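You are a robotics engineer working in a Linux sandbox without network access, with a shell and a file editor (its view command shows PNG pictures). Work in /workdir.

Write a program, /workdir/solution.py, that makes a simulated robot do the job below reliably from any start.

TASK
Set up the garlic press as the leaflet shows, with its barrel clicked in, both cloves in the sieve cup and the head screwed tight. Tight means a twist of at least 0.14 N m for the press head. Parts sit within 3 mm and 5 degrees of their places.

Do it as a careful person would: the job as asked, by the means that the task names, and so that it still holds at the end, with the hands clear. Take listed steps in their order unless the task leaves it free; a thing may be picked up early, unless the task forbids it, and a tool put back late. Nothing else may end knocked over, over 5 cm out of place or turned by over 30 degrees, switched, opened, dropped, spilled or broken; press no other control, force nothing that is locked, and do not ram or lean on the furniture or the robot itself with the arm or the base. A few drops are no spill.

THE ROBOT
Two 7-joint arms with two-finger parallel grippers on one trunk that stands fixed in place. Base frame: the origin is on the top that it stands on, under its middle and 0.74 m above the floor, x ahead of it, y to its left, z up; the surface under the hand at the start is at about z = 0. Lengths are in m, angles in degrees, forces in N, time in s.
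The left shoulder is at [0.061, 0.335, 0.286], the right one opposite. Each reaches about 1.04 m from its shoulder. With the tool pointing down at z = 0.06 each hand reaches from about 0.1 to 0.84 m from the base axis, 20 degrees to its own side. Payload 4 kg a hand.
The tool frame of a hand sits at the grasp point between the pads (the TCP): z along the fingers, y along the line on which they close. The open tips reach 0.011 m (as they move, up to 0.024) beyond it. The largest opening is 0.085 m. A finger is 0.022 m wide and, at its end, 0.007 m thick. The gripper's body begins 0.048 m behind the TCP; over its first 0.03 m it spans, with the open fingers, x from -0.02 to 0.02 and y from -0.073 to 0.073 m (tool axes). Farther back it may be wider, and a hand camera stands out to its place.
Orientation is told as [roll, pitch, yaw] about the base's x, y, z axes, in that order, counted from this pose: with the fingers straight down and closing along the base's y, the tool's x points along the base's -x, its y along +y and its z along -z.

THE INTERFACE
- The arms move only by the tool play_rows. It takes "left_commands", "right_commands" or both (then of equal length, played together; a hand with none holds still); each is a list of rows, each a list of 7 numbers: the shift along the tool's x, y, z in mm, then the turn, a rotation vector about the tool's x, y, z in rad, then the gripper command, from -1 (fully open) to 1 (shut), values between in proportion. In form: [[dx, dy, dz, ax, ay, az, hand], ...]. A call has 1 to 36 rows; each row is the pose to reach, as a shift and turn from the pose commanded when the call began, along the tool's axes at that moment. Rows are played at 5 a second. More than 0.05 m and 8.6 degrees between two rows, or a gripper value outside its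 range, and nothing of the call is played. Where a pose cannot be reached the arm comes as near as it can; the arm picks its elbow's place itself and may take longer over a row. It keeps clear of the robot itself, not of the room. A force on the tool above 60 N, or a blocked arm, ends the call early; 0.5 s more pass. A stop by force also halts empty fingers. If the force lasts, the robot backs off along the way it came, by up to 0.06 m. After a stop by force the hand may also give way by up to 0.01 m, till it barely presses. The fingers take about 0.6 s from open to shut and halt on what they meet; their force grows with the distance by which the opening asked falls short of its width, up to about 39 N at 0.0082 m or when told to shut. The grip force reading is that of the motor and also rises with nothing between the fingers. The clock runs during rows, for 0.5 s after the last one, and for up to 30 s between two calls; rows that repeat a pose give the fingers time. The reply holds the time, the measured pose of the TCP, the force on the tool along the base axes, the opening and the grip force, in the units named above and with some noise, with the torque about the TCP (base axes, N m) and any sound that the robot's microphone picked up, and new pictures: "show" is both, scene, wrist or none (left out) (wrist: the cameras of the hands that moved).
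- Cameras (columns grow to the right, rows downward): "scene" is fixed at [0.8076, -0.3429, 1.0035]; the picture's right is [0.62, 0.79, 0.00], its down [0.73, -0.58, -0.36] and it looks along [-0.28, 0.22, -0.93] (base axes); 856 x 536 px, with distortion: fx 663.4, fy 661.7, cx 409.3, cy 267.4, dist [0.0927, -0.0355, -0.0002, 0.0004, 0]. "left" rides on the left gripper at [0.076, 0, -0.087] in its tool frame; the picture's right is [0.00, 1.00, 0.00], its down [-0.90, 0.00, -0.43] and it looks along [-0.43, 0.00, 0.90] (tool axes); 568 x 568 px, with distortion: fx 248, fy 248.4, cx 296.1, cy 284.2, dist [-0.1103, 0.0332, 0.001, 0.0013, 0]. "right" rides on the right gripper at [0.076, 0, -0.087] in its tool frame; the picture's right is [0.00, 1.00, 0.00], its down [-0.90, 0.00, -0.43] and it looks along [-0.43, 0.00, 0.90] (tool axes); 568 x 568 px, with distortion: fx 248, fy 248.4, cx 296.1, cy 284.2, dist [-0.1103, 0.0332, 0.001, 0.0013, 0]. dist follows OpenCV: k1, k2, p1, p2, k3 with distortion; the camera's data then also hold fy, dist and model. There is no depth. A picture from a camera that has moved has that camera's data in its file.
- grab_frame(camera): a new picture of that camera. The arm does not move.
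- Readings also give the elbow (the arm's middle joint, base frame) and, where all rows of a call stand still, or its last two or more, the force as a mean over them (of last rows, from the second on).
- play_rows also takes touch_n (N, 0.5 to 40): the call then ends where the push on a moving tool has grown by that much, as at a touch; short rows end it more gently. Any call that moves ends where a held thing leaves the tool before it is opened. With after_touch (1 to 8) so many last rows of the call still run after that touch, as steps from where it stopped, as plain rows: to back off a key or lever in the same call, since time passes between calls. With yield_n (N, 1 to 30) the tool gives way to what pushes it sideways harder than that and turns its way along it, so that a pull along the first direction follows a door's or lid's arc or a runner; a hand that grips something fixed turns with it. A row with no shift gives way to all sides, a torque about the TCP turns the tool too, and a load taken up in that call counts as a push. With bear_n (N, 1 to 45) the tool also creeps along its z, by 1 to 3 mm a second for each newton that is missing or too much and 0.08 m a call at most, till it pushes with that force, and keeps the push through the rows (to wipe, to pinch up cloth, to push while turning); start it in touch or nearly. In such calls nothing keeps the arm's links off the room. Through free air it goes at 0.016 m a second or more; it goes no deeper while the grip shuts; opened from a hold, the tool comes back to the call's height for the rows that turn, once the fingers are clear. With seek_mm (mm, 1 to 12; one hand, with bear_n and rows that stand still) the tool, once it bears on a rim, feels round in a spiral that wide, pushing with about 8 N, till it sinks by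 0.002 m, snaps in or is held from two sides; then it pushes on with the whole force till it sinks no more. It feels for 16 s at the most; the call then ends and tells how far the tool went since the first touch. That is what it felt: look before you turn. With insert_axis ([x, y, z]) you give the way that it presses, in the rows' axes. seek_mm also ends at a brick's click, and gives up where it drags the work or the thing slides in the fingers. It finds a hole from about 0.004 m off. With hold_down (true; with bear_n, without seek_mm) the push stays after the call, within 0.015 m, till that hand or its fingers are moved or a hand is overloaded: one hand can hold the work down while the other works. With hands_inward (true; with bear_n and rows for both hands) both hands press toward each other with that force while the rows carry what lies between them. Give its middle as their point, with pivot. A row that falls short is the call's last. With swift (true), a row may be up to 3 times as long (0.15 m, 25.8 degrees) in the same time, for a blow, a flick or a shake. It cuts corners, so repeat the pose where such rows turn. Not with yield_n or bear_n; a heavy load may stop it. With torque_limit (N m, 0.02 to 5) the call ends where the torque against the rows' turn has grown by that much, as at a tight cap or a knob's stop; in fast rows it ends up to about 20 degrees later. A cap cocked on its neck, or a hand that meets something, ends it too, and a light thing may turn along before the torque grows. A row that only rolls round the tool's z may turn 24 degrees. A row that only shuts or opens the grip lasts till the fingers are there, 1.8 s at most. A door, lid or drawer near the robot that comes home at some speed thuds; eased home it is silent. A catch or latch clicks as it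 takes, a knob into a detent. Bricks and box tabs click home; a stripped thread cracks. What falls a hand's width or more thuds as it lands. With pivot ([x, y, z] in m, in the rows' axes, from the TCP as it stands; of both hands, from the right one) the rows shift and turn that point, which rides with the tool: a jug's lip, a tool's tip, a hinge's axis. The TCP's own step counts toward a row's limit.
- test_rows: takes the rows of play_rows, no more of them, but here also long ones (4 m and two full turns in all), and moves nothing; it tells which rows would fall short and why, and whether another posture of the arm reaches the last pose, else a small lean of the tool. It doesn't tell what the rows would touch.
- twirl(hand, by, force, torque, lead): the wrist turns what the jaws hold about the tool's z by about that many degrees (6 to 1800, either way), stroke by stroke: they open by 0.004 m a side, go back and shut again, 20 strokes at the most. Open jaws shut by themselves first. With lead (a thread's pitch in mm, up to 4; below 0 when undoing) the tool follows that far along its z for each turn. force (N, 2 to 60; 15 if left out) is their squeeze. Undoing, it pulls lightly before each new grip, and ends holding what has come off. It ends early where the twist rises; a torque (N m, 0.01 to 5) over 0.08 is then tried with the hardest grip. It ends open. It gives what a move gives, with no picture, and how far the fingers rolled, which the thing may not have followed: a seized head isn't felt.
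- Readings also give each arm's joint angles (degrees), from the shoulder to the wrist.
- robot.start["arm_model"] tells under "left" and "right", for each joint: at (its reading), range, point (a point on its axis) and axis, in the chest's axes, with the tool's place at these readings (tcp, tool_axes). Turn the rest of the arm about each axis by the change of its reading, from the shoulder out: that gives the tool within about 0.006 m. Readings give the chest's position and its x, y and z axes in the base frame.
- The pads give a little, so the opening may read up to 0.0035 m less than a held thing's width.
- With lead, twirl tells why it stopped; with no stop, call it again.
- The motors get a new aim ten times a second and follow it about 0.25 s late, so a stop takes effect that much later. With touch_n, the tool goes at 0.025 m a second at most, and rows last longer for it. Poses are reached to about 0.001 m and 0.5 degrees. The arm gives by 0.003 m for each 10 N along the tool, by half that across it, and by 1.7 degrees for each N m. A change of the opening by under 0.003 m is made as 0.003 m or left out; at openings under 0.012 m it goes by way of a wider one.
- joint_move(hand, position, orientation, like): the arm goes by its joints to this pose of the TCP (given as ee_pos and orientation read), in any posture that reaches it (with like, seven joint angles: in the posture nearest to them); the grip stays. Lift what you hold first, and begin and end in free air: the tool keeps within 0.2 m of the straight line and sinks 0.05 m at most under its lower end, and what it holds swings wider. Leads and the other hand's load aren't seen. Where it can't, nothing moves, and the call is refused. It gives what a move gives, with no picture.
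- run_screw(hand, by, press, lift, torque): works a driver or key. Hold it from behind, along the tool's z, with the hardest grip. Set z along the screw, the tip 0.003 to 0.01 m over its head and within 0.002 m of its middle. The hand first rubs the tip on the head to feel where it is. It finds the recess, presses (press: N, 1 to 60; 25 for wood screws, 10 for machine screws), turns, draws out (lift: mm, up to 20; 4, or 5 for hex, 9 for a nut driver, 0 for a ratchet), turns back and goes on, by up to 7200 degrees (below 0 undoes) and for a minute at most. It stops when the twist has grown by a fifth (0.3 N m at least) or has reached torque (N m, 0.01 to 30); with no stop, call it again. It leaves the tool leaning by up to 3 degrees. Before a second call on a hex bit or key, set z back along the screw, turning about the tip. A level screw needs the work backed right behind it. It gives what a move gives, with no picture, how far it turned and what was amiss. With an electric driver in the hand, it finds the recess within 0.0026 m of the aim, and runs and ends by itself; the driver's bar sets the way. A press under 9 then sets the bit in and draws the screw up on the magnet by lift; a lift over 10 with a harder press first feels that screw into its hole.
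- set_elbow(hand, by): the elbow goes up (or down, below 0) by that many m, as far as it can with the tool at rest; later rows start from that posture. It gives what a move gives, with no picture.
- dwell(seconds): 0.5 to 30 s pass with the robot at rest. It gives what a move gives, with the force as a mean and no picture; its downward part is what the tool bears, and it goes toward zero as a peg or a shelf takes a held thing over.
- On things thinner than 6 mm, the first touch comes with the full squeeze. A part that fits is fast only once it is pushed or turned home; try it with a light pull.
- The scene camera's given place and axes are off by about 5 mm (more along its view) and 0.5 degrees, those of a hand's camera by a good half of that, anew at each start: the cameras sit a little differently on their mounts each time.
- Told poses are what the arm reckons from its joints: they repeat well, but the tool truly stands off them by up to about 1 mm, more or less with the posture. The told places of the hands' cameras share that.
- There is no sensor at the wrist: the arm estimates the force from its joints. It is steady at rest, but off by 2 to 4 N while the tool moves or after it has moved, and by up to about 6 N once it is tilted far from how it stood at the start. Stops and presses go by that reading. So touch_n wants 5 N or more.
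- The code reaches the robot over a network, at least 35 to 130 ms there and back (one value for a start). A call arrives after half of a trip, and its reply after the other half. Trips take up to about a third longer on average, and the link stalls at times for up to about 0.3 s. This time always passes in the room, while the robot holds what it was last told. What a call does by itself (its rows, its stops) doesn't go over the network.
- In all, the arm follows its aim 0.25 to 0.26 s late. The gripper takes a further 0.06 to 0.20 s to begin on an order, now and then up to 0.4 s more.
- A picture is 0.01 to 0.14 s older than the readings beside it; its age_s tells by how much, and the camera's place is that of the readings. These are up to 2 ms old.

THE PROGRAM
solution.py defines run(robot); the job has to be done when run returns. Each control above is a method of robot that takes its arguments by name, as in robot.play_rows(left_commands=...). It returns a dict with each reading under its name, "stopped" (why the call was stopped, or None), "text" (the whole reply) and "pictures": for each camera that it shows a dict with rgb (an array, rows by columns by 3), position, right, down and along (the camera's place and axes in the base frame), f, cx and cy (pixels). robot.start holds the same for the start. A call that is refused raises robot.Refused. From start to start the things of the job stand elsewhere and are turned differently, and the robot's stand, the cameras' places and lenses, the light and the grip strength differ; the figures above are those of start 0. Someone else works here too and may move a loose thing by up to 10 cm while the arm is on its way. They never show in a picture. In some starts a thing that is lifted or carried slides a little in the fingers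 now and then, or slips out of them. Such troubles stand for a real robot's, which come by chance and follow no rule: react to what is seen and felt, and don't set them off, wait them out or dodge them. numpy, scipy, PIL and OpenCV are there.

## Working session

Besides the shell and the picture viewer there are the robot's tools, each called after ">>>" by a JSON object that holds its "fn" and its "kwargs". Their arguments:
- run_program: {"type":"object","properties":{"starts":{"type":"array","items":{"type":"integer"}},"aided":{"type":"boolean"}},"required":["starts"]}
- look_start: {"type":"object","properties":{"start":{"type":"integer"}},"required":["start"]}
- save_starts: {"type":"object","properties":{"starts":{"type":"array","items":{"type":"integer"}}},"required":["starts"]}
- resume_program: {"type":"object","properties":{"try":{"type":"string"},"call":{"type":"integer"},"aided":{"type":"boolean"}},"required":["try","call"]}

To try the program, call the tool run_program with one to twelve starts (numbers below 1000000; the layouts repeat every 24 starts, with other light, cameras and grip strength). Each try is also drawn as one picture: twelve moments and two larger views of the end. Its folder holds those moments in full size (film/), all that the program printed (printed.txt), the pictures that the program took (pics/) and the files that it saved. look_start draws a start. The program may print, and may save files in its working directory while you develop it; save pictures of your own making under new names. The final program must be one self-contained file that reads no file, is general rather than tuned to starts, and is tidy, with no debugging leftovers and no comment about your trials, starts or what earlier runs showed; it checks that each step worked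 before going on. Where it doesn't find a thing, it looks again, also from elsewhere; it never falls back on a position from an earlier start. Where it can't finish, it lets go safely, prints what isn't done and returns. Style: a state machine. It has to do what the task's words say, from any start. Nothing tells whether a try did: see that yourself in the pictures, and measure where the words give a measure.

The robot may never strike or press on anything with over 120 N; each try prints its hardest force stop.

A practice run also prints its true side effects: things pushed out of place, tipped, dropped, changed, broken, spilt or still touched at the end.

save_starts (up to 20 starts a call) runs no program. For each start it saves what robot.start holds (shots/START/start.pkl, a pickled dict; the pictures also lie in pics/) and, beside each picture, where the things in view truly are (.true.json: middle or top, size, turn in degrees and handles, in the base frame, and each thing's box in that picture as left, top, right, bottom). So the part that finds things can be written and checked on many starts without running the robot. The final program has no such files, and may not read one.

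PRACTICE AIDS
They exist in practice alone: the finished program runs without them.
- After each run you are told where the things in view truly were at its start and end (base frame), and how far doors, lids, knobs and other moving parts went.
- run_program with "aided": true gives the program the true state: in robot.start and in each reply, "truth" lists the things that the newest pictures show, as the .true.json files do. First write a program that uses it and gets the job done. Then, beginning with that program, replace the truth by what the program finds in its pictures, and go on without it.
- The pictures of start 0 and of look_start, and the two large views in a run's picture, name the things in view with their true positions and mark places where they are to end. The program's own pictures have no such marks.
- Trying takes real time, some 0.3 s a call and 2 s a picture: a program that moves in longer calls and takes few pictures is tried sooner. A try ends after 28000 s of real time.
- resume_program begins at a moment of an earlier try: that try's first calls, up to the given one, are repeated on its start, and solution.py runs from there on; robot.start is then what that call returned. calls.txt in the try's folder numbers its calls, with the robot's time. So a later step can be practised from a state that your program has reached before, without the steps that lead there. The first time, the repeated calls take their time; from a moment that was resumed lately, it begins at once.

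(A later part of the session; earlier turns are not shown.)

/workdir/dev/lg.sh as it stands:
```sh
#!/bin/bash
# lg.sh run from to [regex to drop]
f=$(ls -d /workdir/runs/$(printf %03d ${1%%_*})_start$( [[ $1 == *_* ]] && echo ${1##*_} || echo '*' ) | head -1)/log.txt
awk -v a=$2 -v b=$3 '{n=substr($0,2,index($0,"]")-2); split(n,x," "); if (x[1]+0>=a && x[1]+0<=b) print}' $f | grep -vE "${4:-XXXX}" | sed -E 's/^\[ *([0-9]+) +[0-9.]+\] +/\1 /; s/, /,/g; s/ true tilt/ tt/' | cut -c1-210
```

>>> {"fn": "resume_program", "kwargs": {"try": "048_start122", "call": 199, "aided": false}}

```text
start 122: the program ran to its end; ended at 646 s after 119 calls; force stops 0; side effects: none; picture: runs/049_start122/film.png
truly, at the start (base frame, m): press stand middle [0.195, -0.042, 0.044], turned 104.0 degrees; steel catch cup middle [0.265, 0.144, 0.016], turned -180.0 degrees; press yoke middle [0.33, -0.304, 0.005], turned -22.0 degrees; steel sieve cup middle [0.104, -0.245, 0.022], turned -38.0 degrees; plump garlic clove middle [0.184, 0.279, 0.011], turned -96.0 degrees; plump garlic clove middle [0.184, 0.241, 0.011], turned -80.0 degrees; brass barrel middle [0.022, -0.16, 0.029], turned 32.0 degrees; press head middle [0.153, -0.449, 0.027], turned -164.0 degrees; leaflet middle [0.514, 0.024, 0.133], turned -77.0 degrees
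truly, at the end (base frame, m): press stand middle [0.195, -0.042, 0.044], turned 104.0 degrees; press yoke middle [0.195, -0.042, 0.075], turned -76.0 degrees; brass barrel middle [0.195, -0.042, 0.087], turned 102.0 degrees; press head middle [0.195, -0.042, 0.14], turned -75.0 degrees
The garlic press is set up.
calls 318 robot 646s cpu 44s wall 345s
```

```bash
cd /workdir; dev/lg.sh 49_122 1 1000 'follow|pic |joint' | head -70 | cut -c1-170
```

```text
199 STATE PLAN head
199 plan right w70 a112 tilt45 c2.5+1.0 STAGE (188.8,-473.4,25.2) lean111.7 yaw100.0
199 STATE APPROACH head
201 play_ r 3  [211.9,-533.5,88.0] [0.0,45.0,0.0] F [-1.6,-1.0,0.1] Mz -0.23 w 0.0847 0.0 q7 -137.0 
202 play_ r 2  [212.6,-534.2,88.1] [-0.1,45.0,0.0] F [-2.7,-1.5,1.0] Mz -0.28 w 0.0847 0.2 q7 -137.0 
204 play_ r 4  [173.5,-533.9,52.1] [0.0,45.0,0.0] F [0.7,-0.8,2.9] Mz -0.11 w 0.0847 0.0 q7 -135.4 
205 STATE GRASP head
206 play_ r 2  [167.3,-534.2,44.2] [-0.1,45.0,0.5] F [-1.6,-1.0,2.8] Mz -0.16 w 0.0847 0.1 q7 -135.0 
207 play_ r 3 {'touch_n': 9} [147.1,-533.6,24.0] [-0.1,45.1,0.0] F [-1.0,-0.8,3.5] Mz -0.09 w 0.0847 0.0 q7 -134.1 
207 STATE DRAG head
208 play_ r 3  [148.4,-535.7,30.4] [-0.8,45.3,0.0] F [0.6,-2.9,20.0] Mz -0.22 w 0.0381 46.4 q7 -134.3 
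209 play_ r 12 {'touch_n': 15} [180.1,-466.8,34.2] [-1.8,46.6,-1.4] F [1.2,-1.9,12.5] Mz 0.08 w 0.0341 47.2 q7 -142.3 stopped in row 10 (right hand): the force on the too
209 STATE RELEASE head
210 play_ r 3  [179.7,-466.1,29.8] [-1.2,46.2,-1.0] F [-0.9,-0.9,2.2] Mz -0.19 w 0.0845 0.1 q7 -141.8 
211 play_ r 4  [222.6,-465.4,71.4] [-1.2,46.1,-0.9] F [-2.9,-1.4,0.5] Mz -0.12 w 0.0845 0.1 q7 -143.5 
211 STATE NEXT head
211 STATE INSPECT head
213 search head m0.81 s1.00 M5.6 (165.5,-477.9,28.1) lean113.0 yaw106.0
213 STATE PLAN head
213 plan right w54 a120 tilt27 c7.5+1.8 STAGE (236.6,-267.6,31.0) lean113.0 yaw121.0
213 STATE APPROACH head
215 play_ r 3  [211.8,-479.1,117.5] [-27.3,3.3,-88.5] F [-1.0,-1.1,1.7] Mz -0.11 w 0.0704 0.0 q7 108.2 
216 play_ r 2  [211.8,-479.1,117.5] [-27.3,3.3,-88.5] F [-0.9,-1.1,1.7] Mz -0.11 w 0.0704 0.1 q7 108.2 
218 play_ r 4  [187.9,-477.3,73.4] [-27.2,4.0,-88.4] F [-0.6,-0.5,2.9] Mz -0.03 w 0.0704 0.0 q7 106.6 
219 STATE GRASP head
220 play_ r 2  [182.8,-476.6,62.5] [-27.3,3.6,-88.6] F [-1.0,-0.4,1.6] Mz -0.12 w 0.0704 0.1 q7 105.1 
221 play_ r 3 {'touch_n': 9} [169.7,-476.4,38.0] [-27.3,3.6,-88.6] F [0.4,-1.3,2.2] Mz -0.04 w 0.0704 0.1 q7 103.1 
222 play_ r 3  [170.0,-476.5,38.1] [-27.3,3.5,-88.6] F [0.2,-0.5,2.1] Mz 0.0 w 0.0532 48.5 q7 103.1 
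223 play_ r 4  [169.4,-476.3,72.7] [-27.3,3.5,-88.6] F [-1.1,-1.7,-2.1] Mz -0.25 w 0.0532 48.9 q7 107.1 
223 STATE CARRY head
224 STATE SET_DOWN head
225 in_hand True m0.80 s0.83 M3.8 m0.76 s0.82 M3.4 vs nominal [ 0.4 -0.   0.5 -0.   0.   0. ] (236.1,-266.8,65.7) lean112.8 yaw120.9 
226 play_ r 3 {'touch_n': 10} [240.6,-264.5,52.8] [-27.2,3.3,-73.3] F [-1.2,-1.3,-0.3] Mz -0.18 w 0.0532 48.4 q7 95.4 
227 play_ r 5 {'touch_n': 6} [240.8,-264.6,38.8] [-27.2,3.3,-73.2] F [-0.6,-0.7,-0.2] Mz -0.11 w 0.0532 48.9 q7 95.4 
227 STATE RELEASE head
228 play_ r 3  [241.0,-264.6,39.5] [-27.2,3.3,-73.3] F [-0.8,0.1,0.2] Mz -0.09 w 0.07 0.1 q7 95.4 
229 play_ r 4  [268.3,-259.8,92.7] [-27.2,3.3,-73.2] F [-1.3,-1.4,1.7] Mz -0.06 w 0.07 0.1 q7 95.4 
229 STATE NEXT head
229 STATE INSPECT head
231 search head m0.66 s1.00 M4.2 (237.0,-267.7,30.5) lean112.0 yaw120.7
231 STATE PLAN head
231 plan left w25 a60 tilt52 c3.9+4.1 STAGE (224.5,-232.2,7.0) lean15.0 yaw-30.0
232 STATE APPROACH head
235 play_ l 3  [180.6,-171.9,84.8] [0.0,51.8,120.8] F [0.3,-0.7,0.1] Mz -0.13 w 0.0411 0.0 q7 1.3 
236 play_ l 2  [179.5,-171.1,84.3] [-0.1,52.3,120.7] F [-0.6,-1.1,-0.2] Mz -0.03 w 0.0411 0.3 q7 0.9 
238 play_ l 4  [200.6,-207.7,53.8] [0.0,51.9,120.8] F [-0.4,-1.8,-0.2] Mz 0.0 w 0.0407 0.1 q7 1.5 
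240 play_ l 2  [199.6,-206.6,54.0] [0.0,51.9,121.3] F [0.2,-1.0,-0.3] Mz -0.06 w 0.0407 0.0 q7 1.4 
241 STATE GRASP head
242 play_ l 2  [205.9,-214.4,45.8] [0.0,51.9,121.3] F [-1.3,0.3,-0.9] Mz 0.02 w 0.0407 0.2 q7 1.4 
243 play_ l 3 {'touch_n': 9} [216.9,-233.2,29.5] [-0.2,52.3,121.2] F [-0.4,-1.6,-0.4] Mz -0.01 w 0.0411 0.0 q7 1.6 
244 play_ l 3  [216.8,-233.0,29.2] [-0.2,52.3,121.2] F [-0.9,-1.4,-0.9] Mz 0.0 w 0.026 48.7 q7 1.5 
245 play_ l 4  [217.1,-233.4,65.2] [-0.2,52.3,121.2] F [-0.5,-0.6,-2.0] Mz -0.08 w 0.026 48.8 q7 4.1 
245 STATE CARRY head
249 STATE SET_DOWN head
250 in_hand True m0.79 s0.63 M2.9 m0.51 s0.63 M1.4 vs nominal [-0.3 -0.   2.8  0.   0.1 -0. ] (223.6,-233.5,39.9) lean15.1 yaw-29.9 
251 play_ l 3 {'touch_n': 10} [226.9,-227.1,61.7] [-0.1,-45.1,-120.0] F [1.0,-0.8,-2.7] Mz -0.06 w 0.026 48.7 q7 -56.9 
252 play_ l 5 {'touch_n': 6} [228.0,-228.0,48.8] [0.0,-45.1,-120.0] F [0.6,0.1,-0.2] Mz 0.03 w 0.026 48.9 q7 -55.2 stopped in row 5 (left hand): the force on the tool cha
252 STATE RELEASE head
253 play_ l 3  [228.1,-227.9,48.5] [0.0,-45.1,-120.0] F [0.3,0.7,-0.1] Mz 0.13 w 0.0411 0.1 q7 -55.2 
254 play_ l 5  [249.0,-191.1,91.4] [-0.1,-45.1,-120.0] F [1.8,-0.8,-1.4] Mz -0.11 w 0.0411 0.1 q7 -57.9 
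254 STATE NEXT head
254 STATE INSPECT head
257 search head m0.79 s1.00 M4.1 (225.3,-225.0,0.0) lean0.0 yaw151.4
257 STATE PLAN head
257 plan left w54 a0 tilt0 c1.1+1.2 SEAT (196.0,-40.2,109.0) lean0.0 yaw103.6
257 STATE APPROACH head
259 play_ l 3  [225.3,-225.3,115.4] [-0.2,-0.1,151.3] F [-0.2,-0.7,0.4] Mz 0.19 w 0.07 0.1 q7 -44.7 
260 play_ l 2  [225.2,-224.8,115.4] [0.4,0.2,151.3] F [0.0,-0.1,0.1] Mz 0.1 w 0.07 0.2 q7 -44.5 
262 play_ l 4  [225.9,-224.6,64.9] [-0.1,0.1,151.8] F [-0.6,-1.2,-0.1] Mz 0.24 w 0.07 0.1 q7 -45.1 
263 STATE GRASP head
```

View /workdir/runs/049_start122/film.png

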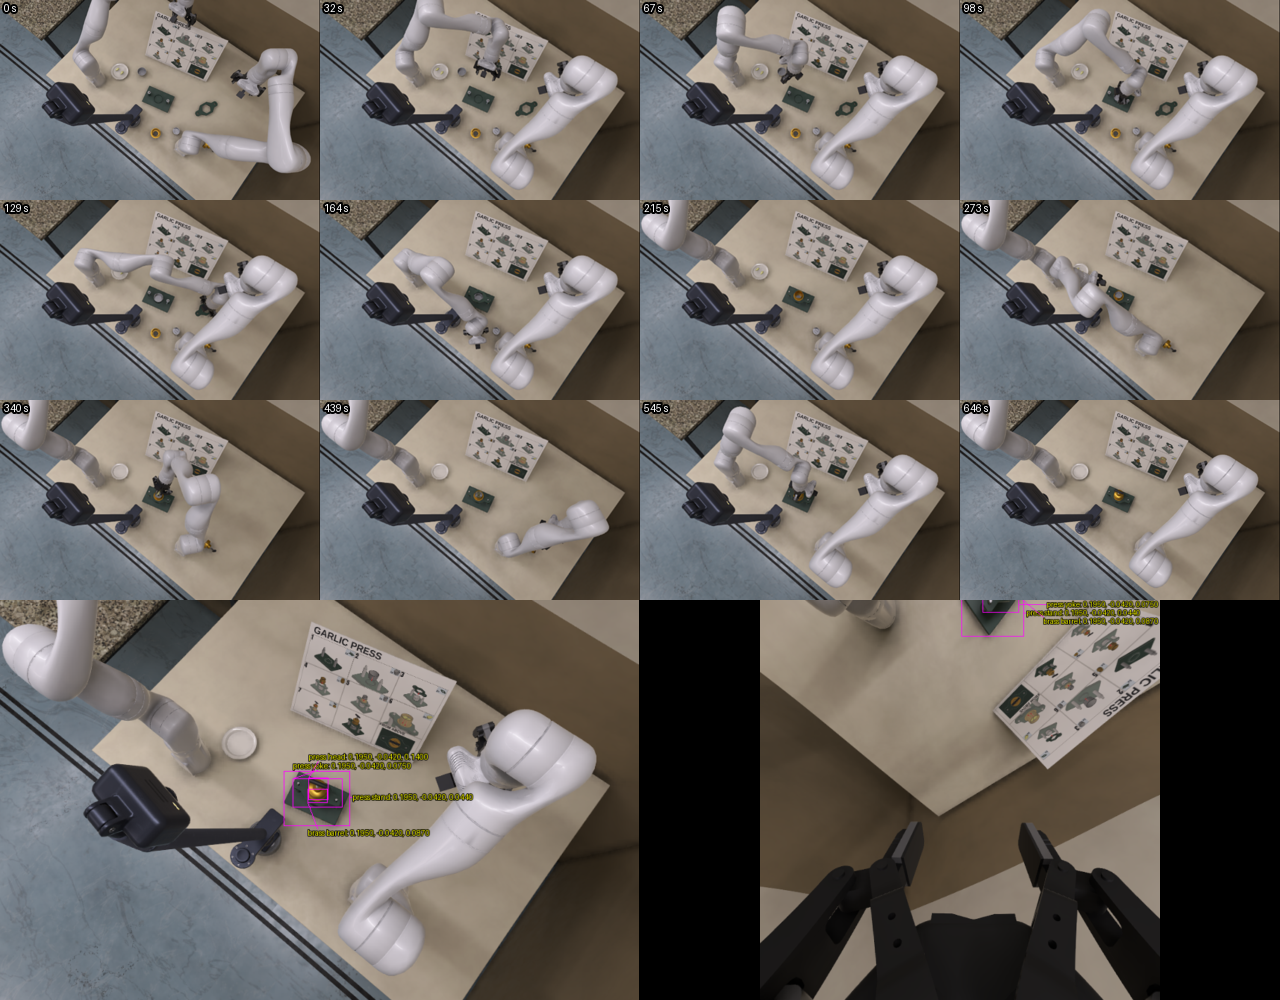

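```bash
cd /workdir; python dev/build.py final; cat src/a_geometry.py src/b_things.py src/c_arm.py
```

```text
2171 lines
"""Sets up a garlic press as its leaflet shows: catch cup, yoke, barrel, sieve cup, two cloves, head.

Things are found and measured by fitting their edges to the cameras' pictures. One arm works at a time,
while the other is parked. The state machine at the end of the file takes each part through

    NEXT -> (SEARCH) -> INSPECT -> PLAN -> APPROACH -> GRASP -> CARRY -> FIT -> FASTEN -> RELEASE -> CHECK

A part that can't go to its seat with the grip at hand goes by DRAG or SET_DOWN and is taken again.
A step that fails raises a Trouble, which leads to RECOVER, or to FINISH when a part has to be given up.
"""

import math
from collections import Counter, namedtuple
from enum import Enum
from functools import lru_cache, partial
from itertools import islice

import cv2
import numpy as np
from scipy.sparse.csgraph import dijkstra
from scipy.spatial.transform import Rotation

# ----------------------------------------------------------------------------
# Poses (4 x 4 matrices, metres) and solids
# ----------------------------------------------------------------------------

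UP = np.array([0.0, 0.0, 1.0])
TOOL_DOWN = np.diag([-1.0, 1.0, -1.0, 1.0])


def unit(v):
    v = np.asarray(v, float)
    return v / np.maximum(np.linalg.norm(v, axis=-1, keepdims=True), 1e-12)


def wrap(degrees, period=360.0):
    return (degrees + period / 2) % period - period / 2


def pose(R=None, t=(0.0, 0.0, 0.0)):
    T = np.eye(4)
    if R is not None:
        T[:3, :3] = R
    T[:3, 3] = t
    return T


def shift(x=0.0, y=0.0, z=0.0):
    return pose(t=(x, y, z))


def raised(T, height):
    return shift(z=height) @ T


def backed(T, distance):
    """A tool pose drawn back along its own fingers."""
    return T @ shift(z=-distance)


def turn(axis, degrees):
    """Pose(s) turned about axis 0, 1 or 2."""
    a = np.radians(np.asarray(degrees, float))
    T = np.tile(np.eye(4), a.shape + (1, 1))
    i, j = (axis + 1) % 3, (axis + 2) % 3
    T[..., i, i] = T[..., j, j] = np.cos(a)
    T[..., j, i] = np.sin(a)
    T[..., i, j] = -np.sin(a)
    return T


def twist(six):
    """Pose from a shift and a rotation vector."""
    return pose(Rotation.from_rotvec(six[3:]).as_matrix(), six[:3])


def untwist(T):
    return np.r_[T[:3, 3], Rotation.from_matrix(T[:3, :3]).as_rotvec()]


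def inv(T):
    return np.linalg.inv(T)


def apply(T, points):
    """Points (n, 3) under one pose or under each of a stack of poses."""
    return points @ np.swapaxes(T[..., :3, :3], -1, -2) + T[..., None, :3, 3]


def gap(A, B):
    """Distance (m) and angle (degrees) between two poses."""
    six = untwist(inv(A) @ B)
    return np.linalg.norm(six[:3]), math.degrees(np.linalg.norm(six[3:]))


def between(A, B, count):
    """`count` poses on the straight way from A to B, ending with B."""
    six = untwist(inv(A) @ B)
    return np.array([A @ twist(six * (i + 1) / count) for i in range(count)])


def heading(v):
    return math.degrees(math.atan2(v[1], v[0]))


def lean(T):
    """Angle (degrees) between the z of a pose, or of each of a stack, and the vertical."""
    return np.degrees(np.arccos(np.clip(T[..., 2, 2], -1.0, 1.0)))


def ring(radius, count, start=0.0):
    a = np.radians(start + np.arange(count) * 360.0 / count)
    return radius * np.c_[np.cos(a), np.sin(a)]


def lattice(*steps):
    """All points that have these steps along the axes."""
    return np.stack(np.meshgrid(*steps), -1).reshape(-1, len(steps))


class PlaneField:
    """Signed distance to a plane figure, looked up in a raster."""

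    def __init__(self, loops):
        corners = np.vstack(loops)
        size = np.ptp(corners, axis=0)
        self.cell = max(0.0002, size.max() / 700)
        self.low = corners.min(0) - 0.03
        self.count = np.ceil((size + 0.06) / self.cell).astype(int)
        inside = np.zeros(self.count[::-1], np.uint8)
        cv2.fillPoly(inside, [np.round((loop - self.low) / self.cell * 16).astype(np.int32)
                              for loop in loops], 1, shift=4)
        self.field = self.cell * (cv2.distanceTransform(1 - inside, cv2.DIST_L2, 0)
                                  - cv2.distanceTransform(inside, cv2.DIST_L2, 0) + inside)

    def __call__(self, a, b):
        a, b = (a - self.low[0]) / self.cell + 0.5, (b - self.low[1]) / self.cell + 0.5
        i, j = np.clip(a, 0, self.count[0] - 1), np.clip(b, 0, self.count[1] - 1)
        return self.field[j.astype(int), i.astype(int)] + self.cell * np.hypot(a - i, b - j)


def along_line(a, b, spacing, sure=1.0):
    count = max(1, int(np.linalg.norm(b - a) / spacing))
    return a + np.outer((np.arange(count) + 0.5) / count, b - a), np.tile(sure * unit(b - a), (count, 1))


class Turned:
    """A solid of revolution about z. The profile runs anticlockwise as (r, z) in mm.
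    With `creases`, an edge shows also where the faces on both its sides are seen. With a `lip`,
    only those points of the profile make sure edges from above: polished walls mirror the table."""

    def __init__(self, profile, at=None, tint=None, shows=True, creases=False, lip=()):
        self.profile, self.creases, self.lip = np.array(profile, float) / 1000, creases, lip
        self.at, self.tint, self.shows = np.eye(4) if at is None else at, tint, shows
        self.field = None

    def distance(self, p):
        if self.field is None:
            whole = np.vstack([self.profile, self.profile[::-1] * [-1, 1]])
            self.field = PlaneField([whole if self.profile[0, 0] == 0 else self.profile])
        return self.field(np.hypot(p[..., 0], p[..., 1]), p[..., 2])

    def corners(self):
        return np.vstack([np.c_[ring(r, 24), np.full(24, z)] for r, z in self.profile])

    def edges(self, eye, spacing):
        """Points and directions of the edges between a face seen from `eye` and a hidden one."""
        lines, plain = [], 0.25 if self.lip and unit(eye - self.profile[:, 1].max() * UP)[2] > 0.45 else 1.0
        steps = np.roll(self.profile, -1, 0) - self.profile
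        for number, ((r, z), before, after) in enumerate(zip(self.profile, np.roll(steps, 1, 0), steps)):
            if r > 0:
                around = ring(1.0, max(8, int(2 * math.pi * r / spacing)))
                seen = [dz * (around @ eye[:2] - r) > dr * (eye[2] - z) for dr, dz in (before, after)]
                juts = before[0] * after[1] > before[1] * after[0]
                around = around[(seen[0] != seen[1]) & juts | seen[0] & seen[1] & self.creases]
                sure = 1.0 if number in self.lip else plain
                lines.append((np.insert(r * around, 2, z, 1), sure * np.insert(around[:, ::-1] * [-1, 1], 2, 0, 1)))
        reach, bearing = max(math.hypot(eye[0], eye[1]), 1e-6), math.atan2(eye[1], eye[0])
        for (r0, z0), (r1, z1) in zip(self.profile, self.profile[1:]):
            if z1 - z0 > 0.0005:
                cosine = (r0 + (r1 - r0) * (eye[2] - z0) / (z1 - z0)) / reach
                for side in (-1, 1) if abs(cosine) < 0.97 else ():
                    a = bearing + side * math.acos(cosine)
                    out = np.array([math.cos(a), math.sin(a), 0.0])
                    lines.append(along_line(r0 * out + z0 * UP, r1 * out + z1 * UP, spacing, plain))
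        return lines


class Slab:
    """A plane figure (outline first, then holes; mm) drawn out from z0 to z1."""

    def __init__(self, loops, z0, z1, at=None, tint=None, shows=True):
        self.loops = [np.array(loop, float) / 1000 for loop in loops]
        self.z0, self.z1, self.shows = z0 / 1000, z1 / 1000, shows
        self.at, self.tint = np.eye(4) if at is None else at, tint
        self.field = None

    def distance(self, p):
        if self.field is None:
            self.field = PlaneField(self.loops)
        flat = self.field(p[..., 0], p[..., 1])
        tall = np.maximum(self.z0 - p[..., 2], p[..., 2] - self.z1)
        return np.hypot(np.maximum(flat, 0), np.maximum(tall, 0)) + np.minimum(np.maximum(flat, tall), 0)

    def corners(self):
        return np.vstack([np.insert(self.loops[0], 2, z, 1) for z in (self.z0, self.z1)])

    def edges(self, eye, spacing):
        """Points and directions of the edges between a face seen from `eye` and a hidden one."""
        lines = []
        for number, loop in enumerate(self.loops):
            step = np.roll(loop, -1, 0) - loop
            outward = np.c_[step[:, 1], -step[:, 0]] * (-1 if number else 1)
            seen = np.sum(outward * (eye[:2] - loop), 1) > 0
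            for i, (a, d) in enumerate(zip(loop, step)):
                for z, face_seen in ((self.z0, eye[2] < self.z0), (self.z1, eye[2] > self.z1)):
                    if seen[i] != face_seen:
                        lines.append(along_line(np.r_[a, z], np.r_[a + d, z], spacing))
                if seen[i] != seen[i - 1]:
                    lines.append(along_line(np.r_[a, self.z0], np.r_[a, self.z1], spacing))
        return lines


class Shape:
    """A rigid thing made of solids."""

    def __init__(self, *solids):
        self.solids, self.tint = solids, solids[0].tint
        self.points = np.vstack([apply(s.at, s.corners()) for s in solids])
        self.low, self.high = self.points.min(0), self.points.max(0)
        self.middle = (self.low + self.high) / 2
        self.radius = np.linalg.norm(self.points - self.middle, axis=1).max()
        self.thickness = np.min(self.high - self.low)

    def distance(self, p):
        return np.min([s.distance((p - s.at[:3, 3]) @ s.at[:3, :3]) for s in self.solids], axis=0)

    def resting(self, R, place, height=0.0):
        """The pose, turned as R, with the middle over a place and the lowest point at a height."""
        T = shift(*place[:2]) @ R @ shift(*-self.middle)
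        return raised(T, height - apply(T, self.points)[:, 2].min())

    @lru_cache(None)
    def skin(self, spacing, off=0.0):
        """Points all over the surface, or that far off it."""
        grid = lattice(*(np.arange(a - 0.7 * spacing, b + spacing, spacing) for a, b in zip(self.low, self.high)))
        d = self.distance(grid)
        points = grid[(d > 0) & (d <= spacing)]
        for _ in range(2):
            points = points - self.normals(points, 0.001) * (self.distance(points)[:, None] - off)
        return points

    def normals(self, points, step=0.0005):
        return unit(np.stack([self.distance(points + e) - self.distance(points - e) for e in step * np.eye(3)], 1))

    def edges(self, eye, spacing):
        """Points and directions of the edges that can be seen from `eye`. The length of a
        direction tells how surely the edge shows there."""
        lines = [(apply(s.at, p), d @ s.at[:3, :3].T) for s in self.solids if s.shows
                 for p, d in s.edges((eye - s.at[:3, 3]) @ s.at[:3, :3], spacing)]
        points, directions = np.vstack([p for p, _ in lines]), np.vstack([d for _, d in lines])
        seen = ~self.hides(points, eye, -0.0002)
        return points[seen], directions[seen]

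    def hides(self, points, eye, margin):
        """Which points lie behind this shape, grown by `margin`, as seen from `eye`."""
        way = unit(eye - points)
        nearest = np.sum((self.middle - points) * way, 1)
        miss = np.linalg.norm(points + nearest[:, None] * way - self.middle, axis=1)
        radius = self.radius + margin
        near = np.flatnonzero((miss < radius) & (nearest > -radius))
        run = np.maximum(nearest[near] - radius, 0.0008)
        end = np.minimum(nearest[near] + radius, np.linalg.norm(eye - points[near], axis=1) - 0.02)
        hidden = np.zeros(len(points), bool)
        least = 0.0005
        while len(near):
            d = self.distance(points[near] + run[:, None] * way[near]) - margin
            hidden[near[d < 0]] = True
            run, least = run + np.maximum(d, least), least * 1.03
            going = (d >= 0) & (run < end)
            near, run, end = near[going], run[going], end[going]
        return hidden


def box(x0, x1, y0, y1, z0, z1, **more):
    return Slab([[(x0, y0), (x1, y0), (x1, y1), (x0, y1)]], z0, z1, **more)


def rod(radius, z0, z1, **more):
    return Turned([(0, z0), (radius, z0), (radius, z1), (0, z1)], **more)


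# ----------------------------------------------------------------------------
# The things of the job and the robot's fixed parts (mm)
# ----------------------------------------------------------------------------

def post(x):
    return Turned([(0, 15), (9, 15), (9, 70), (4.9, 70), (4.9, 84), (2.9, 88), (0, 88)], at=shift(x))


def cup(foot, mouth, height, wall):
    profile = [(0, 0), (foot, 0), (mouth, height), (mouth - wall, height), (foot - wall + 0.3, wall), (0, wall)]
    return Shape(Turned(profile, tint="steel", creases=True, lip=(2, 3)))


YOKE_SIDE = [(74, 8), (66, 16), (44, 16), (22, 36), (-22, 36), (-44, 16), (-66, 16), (-74, 8)]
YOKE_HOLES = [ring(28.5, 6), ring(5.7, 8) + (60, 0), ring(5.7, 8) - (60, 0)]

SHAPES = {
    "leaflet": Shape(box(-212, 212, 0, 1, 0, 304, at=shift(0, -0.093, 0.001) @ turn(0, -29.8)),
                     Slab([[(-90, 0), (96, 0), (62, 260)]], -212, 212, at=turn(1, 90) @ turn(2, 90), shows=False)),
    "stand": Shape(box(-84.7, 84.7, -54.7, 54.7, 4.5, 13.7, tint="green"), post(0.06), post(-0.06),
                   box(-82, 82, -52, 52, 0, 15, shows=False), Slab([ring(27, 16), ring(24, 16)], 15, 21, shows=False)),
    "saucer": Shape(Turned([(0, 0), (36, 0), (54.5, 10.3), (54, 12.5), (51.5, 15), (49.5, 13.5), (37.5, 4), (0, 4)],
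                           tint="pale")),
    "catch cup": cup(22.4, 27.1, 32, 1.5),
    "yoke": Shape(Slab([YOKE_SIDE + [(-x, -y) for x, y in YOKE_SIDE], *YOKE_HOLES], -5, 5, tint="green")),
    "barrel": Shape(Turned([(15.3, 0), (21.7, 0), (21.7, 23.3), (28.5, 23.3), (28.5, 26.2), (23, 26.2), (23, 56.8),
                            (21.2, 58), (21.2, 3), (15.3, 3)], tint="brass", creases=True),
                    Slab([ring(25.5, 12), ring(21.2, 12)], 10, 23, tint="brass", shows=False)),
    "sieve cup": cup(20, 20, 44, 1.2),
    "clove": Shape(Turned([(0, -13.5), (4.6, -12.6), (6.6, -9), (7.2, -4), (6.6, 1), (4.6, 6), (2, 10.5), (0, 13.5)],
                          at=turn(1, 90), tint="garlic")),
    "head": Shape(Turned([(0, 11), (24, 11), (24, 0), (27, 0), (27, 14.5), (12.6, 14.5), (12.6, 32.5), (0, 32.5)],
                         tint="brass"),
                  rod(17.5, 1, 11, shows=False), rod(4.7, 32.5, 60, shows=False),
                  rod(6, -26.3, 26.3, at=shift(z=0.064) @ turn(1, 90))),
}

# The ways in which a thing can rest on the table, the usual one first, each with the
# turn about the vertical (degrees) after which it looks the same again.
FLAT, OVER = np.eye(4), turn(1, 180)
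RESTS = {"stand": [(FLAT, 180)], "saucer": [(FLAT, 0)], "yoke": [(FLAT, 180)],
         "clove": [(FLAT, 360), (turn(1, 30), 360)], "catch cup": [(FLAT, 0), (turn(1, 81.1), 360), (OVER, 0)],
         "sieve cup": [(FLAT, 0), (turn(1, 90), 360), (OVER, 0)],
         "barrel": [(FLAT, 0), (turn(1, 100.2), 360), (turn(1, 73.1), 360), (OVER, 0)],
         "head": [(turn(1, 90), 360), (turn(0, 112), 360), (FLAT, 180)]}

MAST = Shape(rod(46, 0, 50), rod(36, 50, 90), box(-90, 75, -28, 28, 80, 115),
             box(-22, 16, -18, 18, 0, 900, at=shift(z=0.1) @ turn(1, -13)))


def finger_reach(opening):
    """How far (m) the fingertips lie beyond the TCP at an opening."""
    return 0.011 + math.sqrt(0.0572 ** 2 - (opening / 2 - 0.0055) ** 2) - 0.0436


@lru_cache(None)
def hand_shape(millimetres):
    """The gripper with its camera, in the tool frame, at an opening."""
    half, tip = millimetres / 2, 1000 * finger_reach(millimetres / 1000)
    knuckle = 58 + 0.22 * half
    across = turn(1, 90) @ turn(2, 90)
    solids = [rod(38, -175, -92), box(-20, 20, -43, 43, -95, -65), box(-20, 20, -20, 20, -65, -56),
              box(-55, -30, -17, 17, -116, -78), box(30, 76, -46, 46, -162, -138),
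              box(-13, 13, -22, 22, -25, 2, at=shift(0.076, 0, -0.087) @ turn(1, -25.6))]
    for side in (1, -1):
        pad = [(half, tip), (half, tip - 38), (half + 14, tip - 38), (half + 13, tip - 18), (half + 7, tip)]
        link = [(half - 1, tip - 38), (8, -80), (knuckle, -85), (knuckle + 3, -72), (half + 21, tip - 40)]
        for figure, width in ((pad, 11), (link, 19)):
            solids.append(Slab([[(side * y, z) for y, z in figure[::side]]], -width, width, at=across))
    return Shape(*solids)


# ----------------------------------------------------------------------------
# The arms
# ----------------------------------------------------------------------------

class Trouble(Exception):
    """A step went wrong in a way that another attempt may put right."""

    def __init__(self, what, weight=1):
        super().__init__(what)
        self.weight = weight


class Dropped(Trouble):
    """The held thing has left the fingers."""


def euler_zyz(R):
    return np.degrees(np.stack([np.arctan2(R[..., 1, 2], R[..., 0, 2]), np.arccos(np.clip(R[..., 2, 2], -1, 1)),
                                np.arctan2(R[..., 2, 1], -R[..., 2, 0])], -1))


class Chain:
    """Kinematics of one arm; joint angles are in degrees and come in stacks."""

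    UPPER, FORE, HAND = 0.4208, 0.3143, 0.3095
    SWIVELS = np.radians([0, -15, 15, -30, 30, -50, 50, -70, 70])

    def __init__(self, start, side):
        model = start["arm_model"][side]
        chest = pose(np.transpose(start["chest axes"]), start["chest position"])
        self.zero = np.array(model["at"])
        self.low, self.high = np.transpose(model["range"])
        self.points = apply(chest, np.array(model["point"]))
        self.axes = unit(np.array(model["axis"]) @ chest[:3, :3].T)
        self.tool = chest @ pose(Rotation.from_matrix(np.transpose(model["tool_axes"])).as_matrix(), model["tcp"])
        self.shoulder = np.r_[self.points[0, :2], self.points[1, 2]]
        self.sense = np.sign(self.axes[0, 2])
        self.cross = np.cross(np.eye(3), self.axes[:, None])

    def wound(self, q):
        """How far the last joint of a posture stands turned clockwise, seen along the fingers."""
        return q[6] * np.sign(self.axes[6] @ self.tool[:3, 2])

    def forward(self, q):
        """Tool poses, and a point on each joint's axis with that axis."""
        a = np.radians(q - self.zero)[..., None, None]
        steps = np.tile(np.eye(4), q.shape + (1, 1))
        steps[..., :3, :3] += np.sin(a) * self.cross + (1 - np.cos(a)) * (self.cross @ self.cross)
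        steps[..., :3, 3] = self.points - (steps[..., :3, :3] @ self.points[..., None])[..., 0]
        for j in range(1, 7):
            steps[:, j] = steps[:, j - 1] @ steps[:, j]
        turned = steps[..., :3, :3]
        return (steps[:, 6] @ self.tool, (turned @ self.points[..., None])[..., 0] + steps[..., :3, 3],
                (turned @ self.axes[..., None])[..., 0])

    def solve(self, targets, q, rounds=12):
        """The postures nearest to q that reach the targets, and which of them do."""
        for _ in range(rounds):
            T, points, axes = self.forward(q)
            miss = np.c_[targets[:, :3, 3] - T[:, :3, 3],
                         Rotation.from_matrix(targets[:, :3, :3] @ T[:, :3, :3].swapaxes(1, 2)).as_rotvec()]
            reached = np.linalg.norm(miss * [1, 1, 1, 0.1, 0.1, 0.1], axis=1) < 0.0003
            if reached.all():
                break
            J = np.concatenate([np.cross(axes, T[:, None, :3, 3] - points), axes], 2)
            step = np.degrees(J @ np.linalg.solve(J.swapaxes(1, 2) @ J + 1e-4 * np.eye(6), miss[..., None]))[..., 0]
            step /= np.maximum(1, np.abs(step).max(1, keepdims=True) / 15)
            q = np.clip(q + step, self.low + 3, self.high - 3)
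        return q, reached

    def follow(self, q, *targets):
        """Postures along straight ways from posture q through the targets, or None."""
        way, T = [q[None]], self.forward(q[None])[0][0]
        for target in targets:
            distance, angle = gap(T, target)
            for T in between(T, target, 1 + int(distance / 0.012 + angle / 12)):
                q, reached = self.solve(T[None], way[-1])
                if not reached[0] or np.abs(q - way[-1]).max() > 20:
                    return None
                way.append(q)
        return np.vstack(way)

    def postures(self, targets):
        """Rough postures for the targets: the number of the target of each, and the angles."""
        wrist = targets[:, :3, 3] - self.HAND * targets[:, :3, 2] - self.shoulder
        span = np.linalg.norm(wrist, axis=1)
        which = np.flatnonzero((span > 0.245) & (span < 0.733))
        wrist, span = wrist[which, None], span[which, None, None]
        out = wrist / span
        above = unit(UP - out * out[..., 2:])
        aside = np.cos(self.SWIVELS)[:, None] * above + np.sin(self.SWIVELS)[:, None] * np.cross(above, out)
        along = (self.UPPER ** 2 - self.FORE ** 2 + span ** 2) / (2 * span)
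        elbow = along * out + np.sqrt(self.UPPER ** 2 - along ** 2) * aside
        upper, fore = elbow / self.UPPER, (wrist - elbow) / self.FORE
        hinge = unit(np.cross(upper, fore))
        bend = np.degrees(np.arccos(np.sum(upper * fore, -1, keepdims=True)))
        first = euler_zyz(np.stack([np.cross(hinge, upper), hinge, upper], -1))
        in_forearm = np.stack([np.cross(hinge, fore), hinge, fore], -2) @ targets[which, None, :3, :3]
        last = euler_zyz(in_forearm * [-1, -1, 1])
        s = self.sense
        q = np.array([np.concatenate([a, bend, b], -1) for a in (first, first * [1, -1, 1] + [180, 0, 180])
                      for b in (last, last * [1, -1, 1] + [180, 0, 180])])
        q = wrap(q * [s, 1, -s, 1, -s, 1, -s]).reshape(-1, 7)
        which = np.tile(np.repeat(which, len(self.SWIVELS)), 4)
        allowed = np.all((q > self.low + 3) & (q < self.high - 3), 1)
        return which[allowed], q[allowed]

    def strain(self, q):
        """How awkward postures are: twisted, near a joint's end or near a singularity."""
        room = np.minimum(q - self.low, self.high - q)
        return (np.sum((q * [1 / 150, 0, 1 / 70, 0, 1 / 110, 0, 1 / 300]) ** 2, 1)
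                + np.sum(np.maximum(0, 1 - room / [25, 15, 25, 18, 25, 15, 30]) ** 2, 1) * 3
                + np.maximum(0, 1 - np.abs(q[:, 5]) / 20) ** 2)

    def balls(self, T, joints):
        """Centres of the balls that cover the arm and its hand; their radii are BALLS."""
        shoulder = np.broadcast_to(self.shoulder, joints[:, 0].shape)
        corners = [shoulder * [1, 1, 0.2], shoulder, joints[:, 3], joints[:, 5], T[:, :3, 3] - 0.175 * T[:, :3, 2]]
        links = [a + (b - a) * (i + 1) / count for a, b, count in zip(corners, corners[1:], (4, 8, 6, 3))
                 for i in range(count)]
        return np.concatenate([np.stack(links, 1), apply(T, HAND_BALLS[:, :3])], 1)


HAND_BALLS = np.array([(0, 0, -0.125, 0.05), (0, 0.03, -0.065, 0.05), (0, -0.03, -0.065, 0.05), (0, 0.03, -0.01, 0.035),
                       (0, -0.03, -0.01, 0.035), (0.055, 0.02, -0.15, 0.036), (0.055, -0.02, -0.15, 0.036),
                       (0.08, 0, -0.097, 0.03)])
BALLS = np.r_[[0.055] * 3, 0.065, [0.052] * 7, 0.06, [0.048] * 5, 0.052, [0.043] * 3, HAND_BALLS[:, 3]]
LINKS = len(BALLS) - len(HAND_BALLS)
WIDE = 0.085


class Arm:
    """One arm with its gripper and camera, and what it last reported."""

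    def __init__(self, robot, side, ear):
        self.robot, self.side, self.ear = robot, side, ear
        self.chain = Chain(robot.start, side)
        self.read(robot.start)
        self.asked = WIDE
        self.mount = inv(self.T) @ camera_pose(robot.start["pictures"][side])
        self.calibrated = False
        self.load, self.hold = None, None
        self.goal = self.T      # where it last set out for

    def read(self, reply):
        side = self.side + "_"
        turned = Rotation.from_euler("xyz", reply[side + "orientation"], degrees=True).as_matrix()
        self.T = pose(turned @ TOOL_DOWN[:3, :3], reply[side + "ee_pos"])
        self.q = np.array(reply[side + "joint angles"], float)
        self.opening, self.squeeze = reply[side + "gripper_width"], reply[side + "gripper_force"]

    def call(self, control, **arguments):
        """Use a control that moves the arm. Returns whether a touch or a twist ended it."""
        try:
            reply = getattr(self.robot, control)(**arguments)
        except self.robot.Refused as refusal:
            raise Trouble(f"a move of the {self.side} arm was refused: {refusal}") from None
        self.read(reply)
        self.ear(reply["text"])
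        stop = reply["stopped"] or ""
        if self.load:
            self.load.T = self.T @ self.hold
            if "left the tool" in stop:
                raise Dropped(f"the {self.load.name} slipped out of the fingers")
        expected = "asked" in stop or "left the tool" in stop or "seek_mm" in arguments
        if "out of reach" in reply["text"] or stop and not expected:
            raise Trouble(f"the {self.side} arm stopped short: {stop or 'out of reach'}", 3 if stop else 1)
        return bool(stop)

    def play(self, way, **feel):
        """Go through poses, one a row. Returns whether a touch or a twist ended the move."""
        for first in range(0, len(way), 36):
            begin = way[first - 1] if first else self.T
            rows = [[*map(float, untwist(inv(begin) @ T) * [1000, 1000, 1000, 1, 1, 1]), 1 - 2 * self.asked / WIDE]
                    for T in way[first:first + 36]]
            if self.call("play_rows", **{self.side + "_commands": rows}, **feel):
                return True
        return False

    def stay(self, rows, **feel):
        self.play([self.T] * rows, **feel)

    def move(self, target, pace=0.02, **feel):
        """Go straight to a pose by at most `pace` a row."""
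        distance, angle = gap(self.T, target)
        return self.play([*between(self.T, target, max(1, math.ceil(max(distance / pace, angle / 6)))), target], **feel)

    def jaws(self, opening):
        self.asked = float(np.clip(opening, 0.0, WIDE))
        self.stay(3)

    def swing(self, q):
        """Go by the joints to a posture."""
        target = self.chain.forward(q[None])[0][0]
        angles = Rotation.from_matrix((target @ TOOL_DOWN)[:3, :3]).as_euler("xyz", degrees=True)
        self.call("joint_move", hand=self.side, position=target[:3, 3].tolist(), orientation=angles.tolist(),
                  like=q.tolist())
        if gap(self.T, target)[0] > 0.01:
            raise Trouble(f"the {self.side} arm did not arrive")
```

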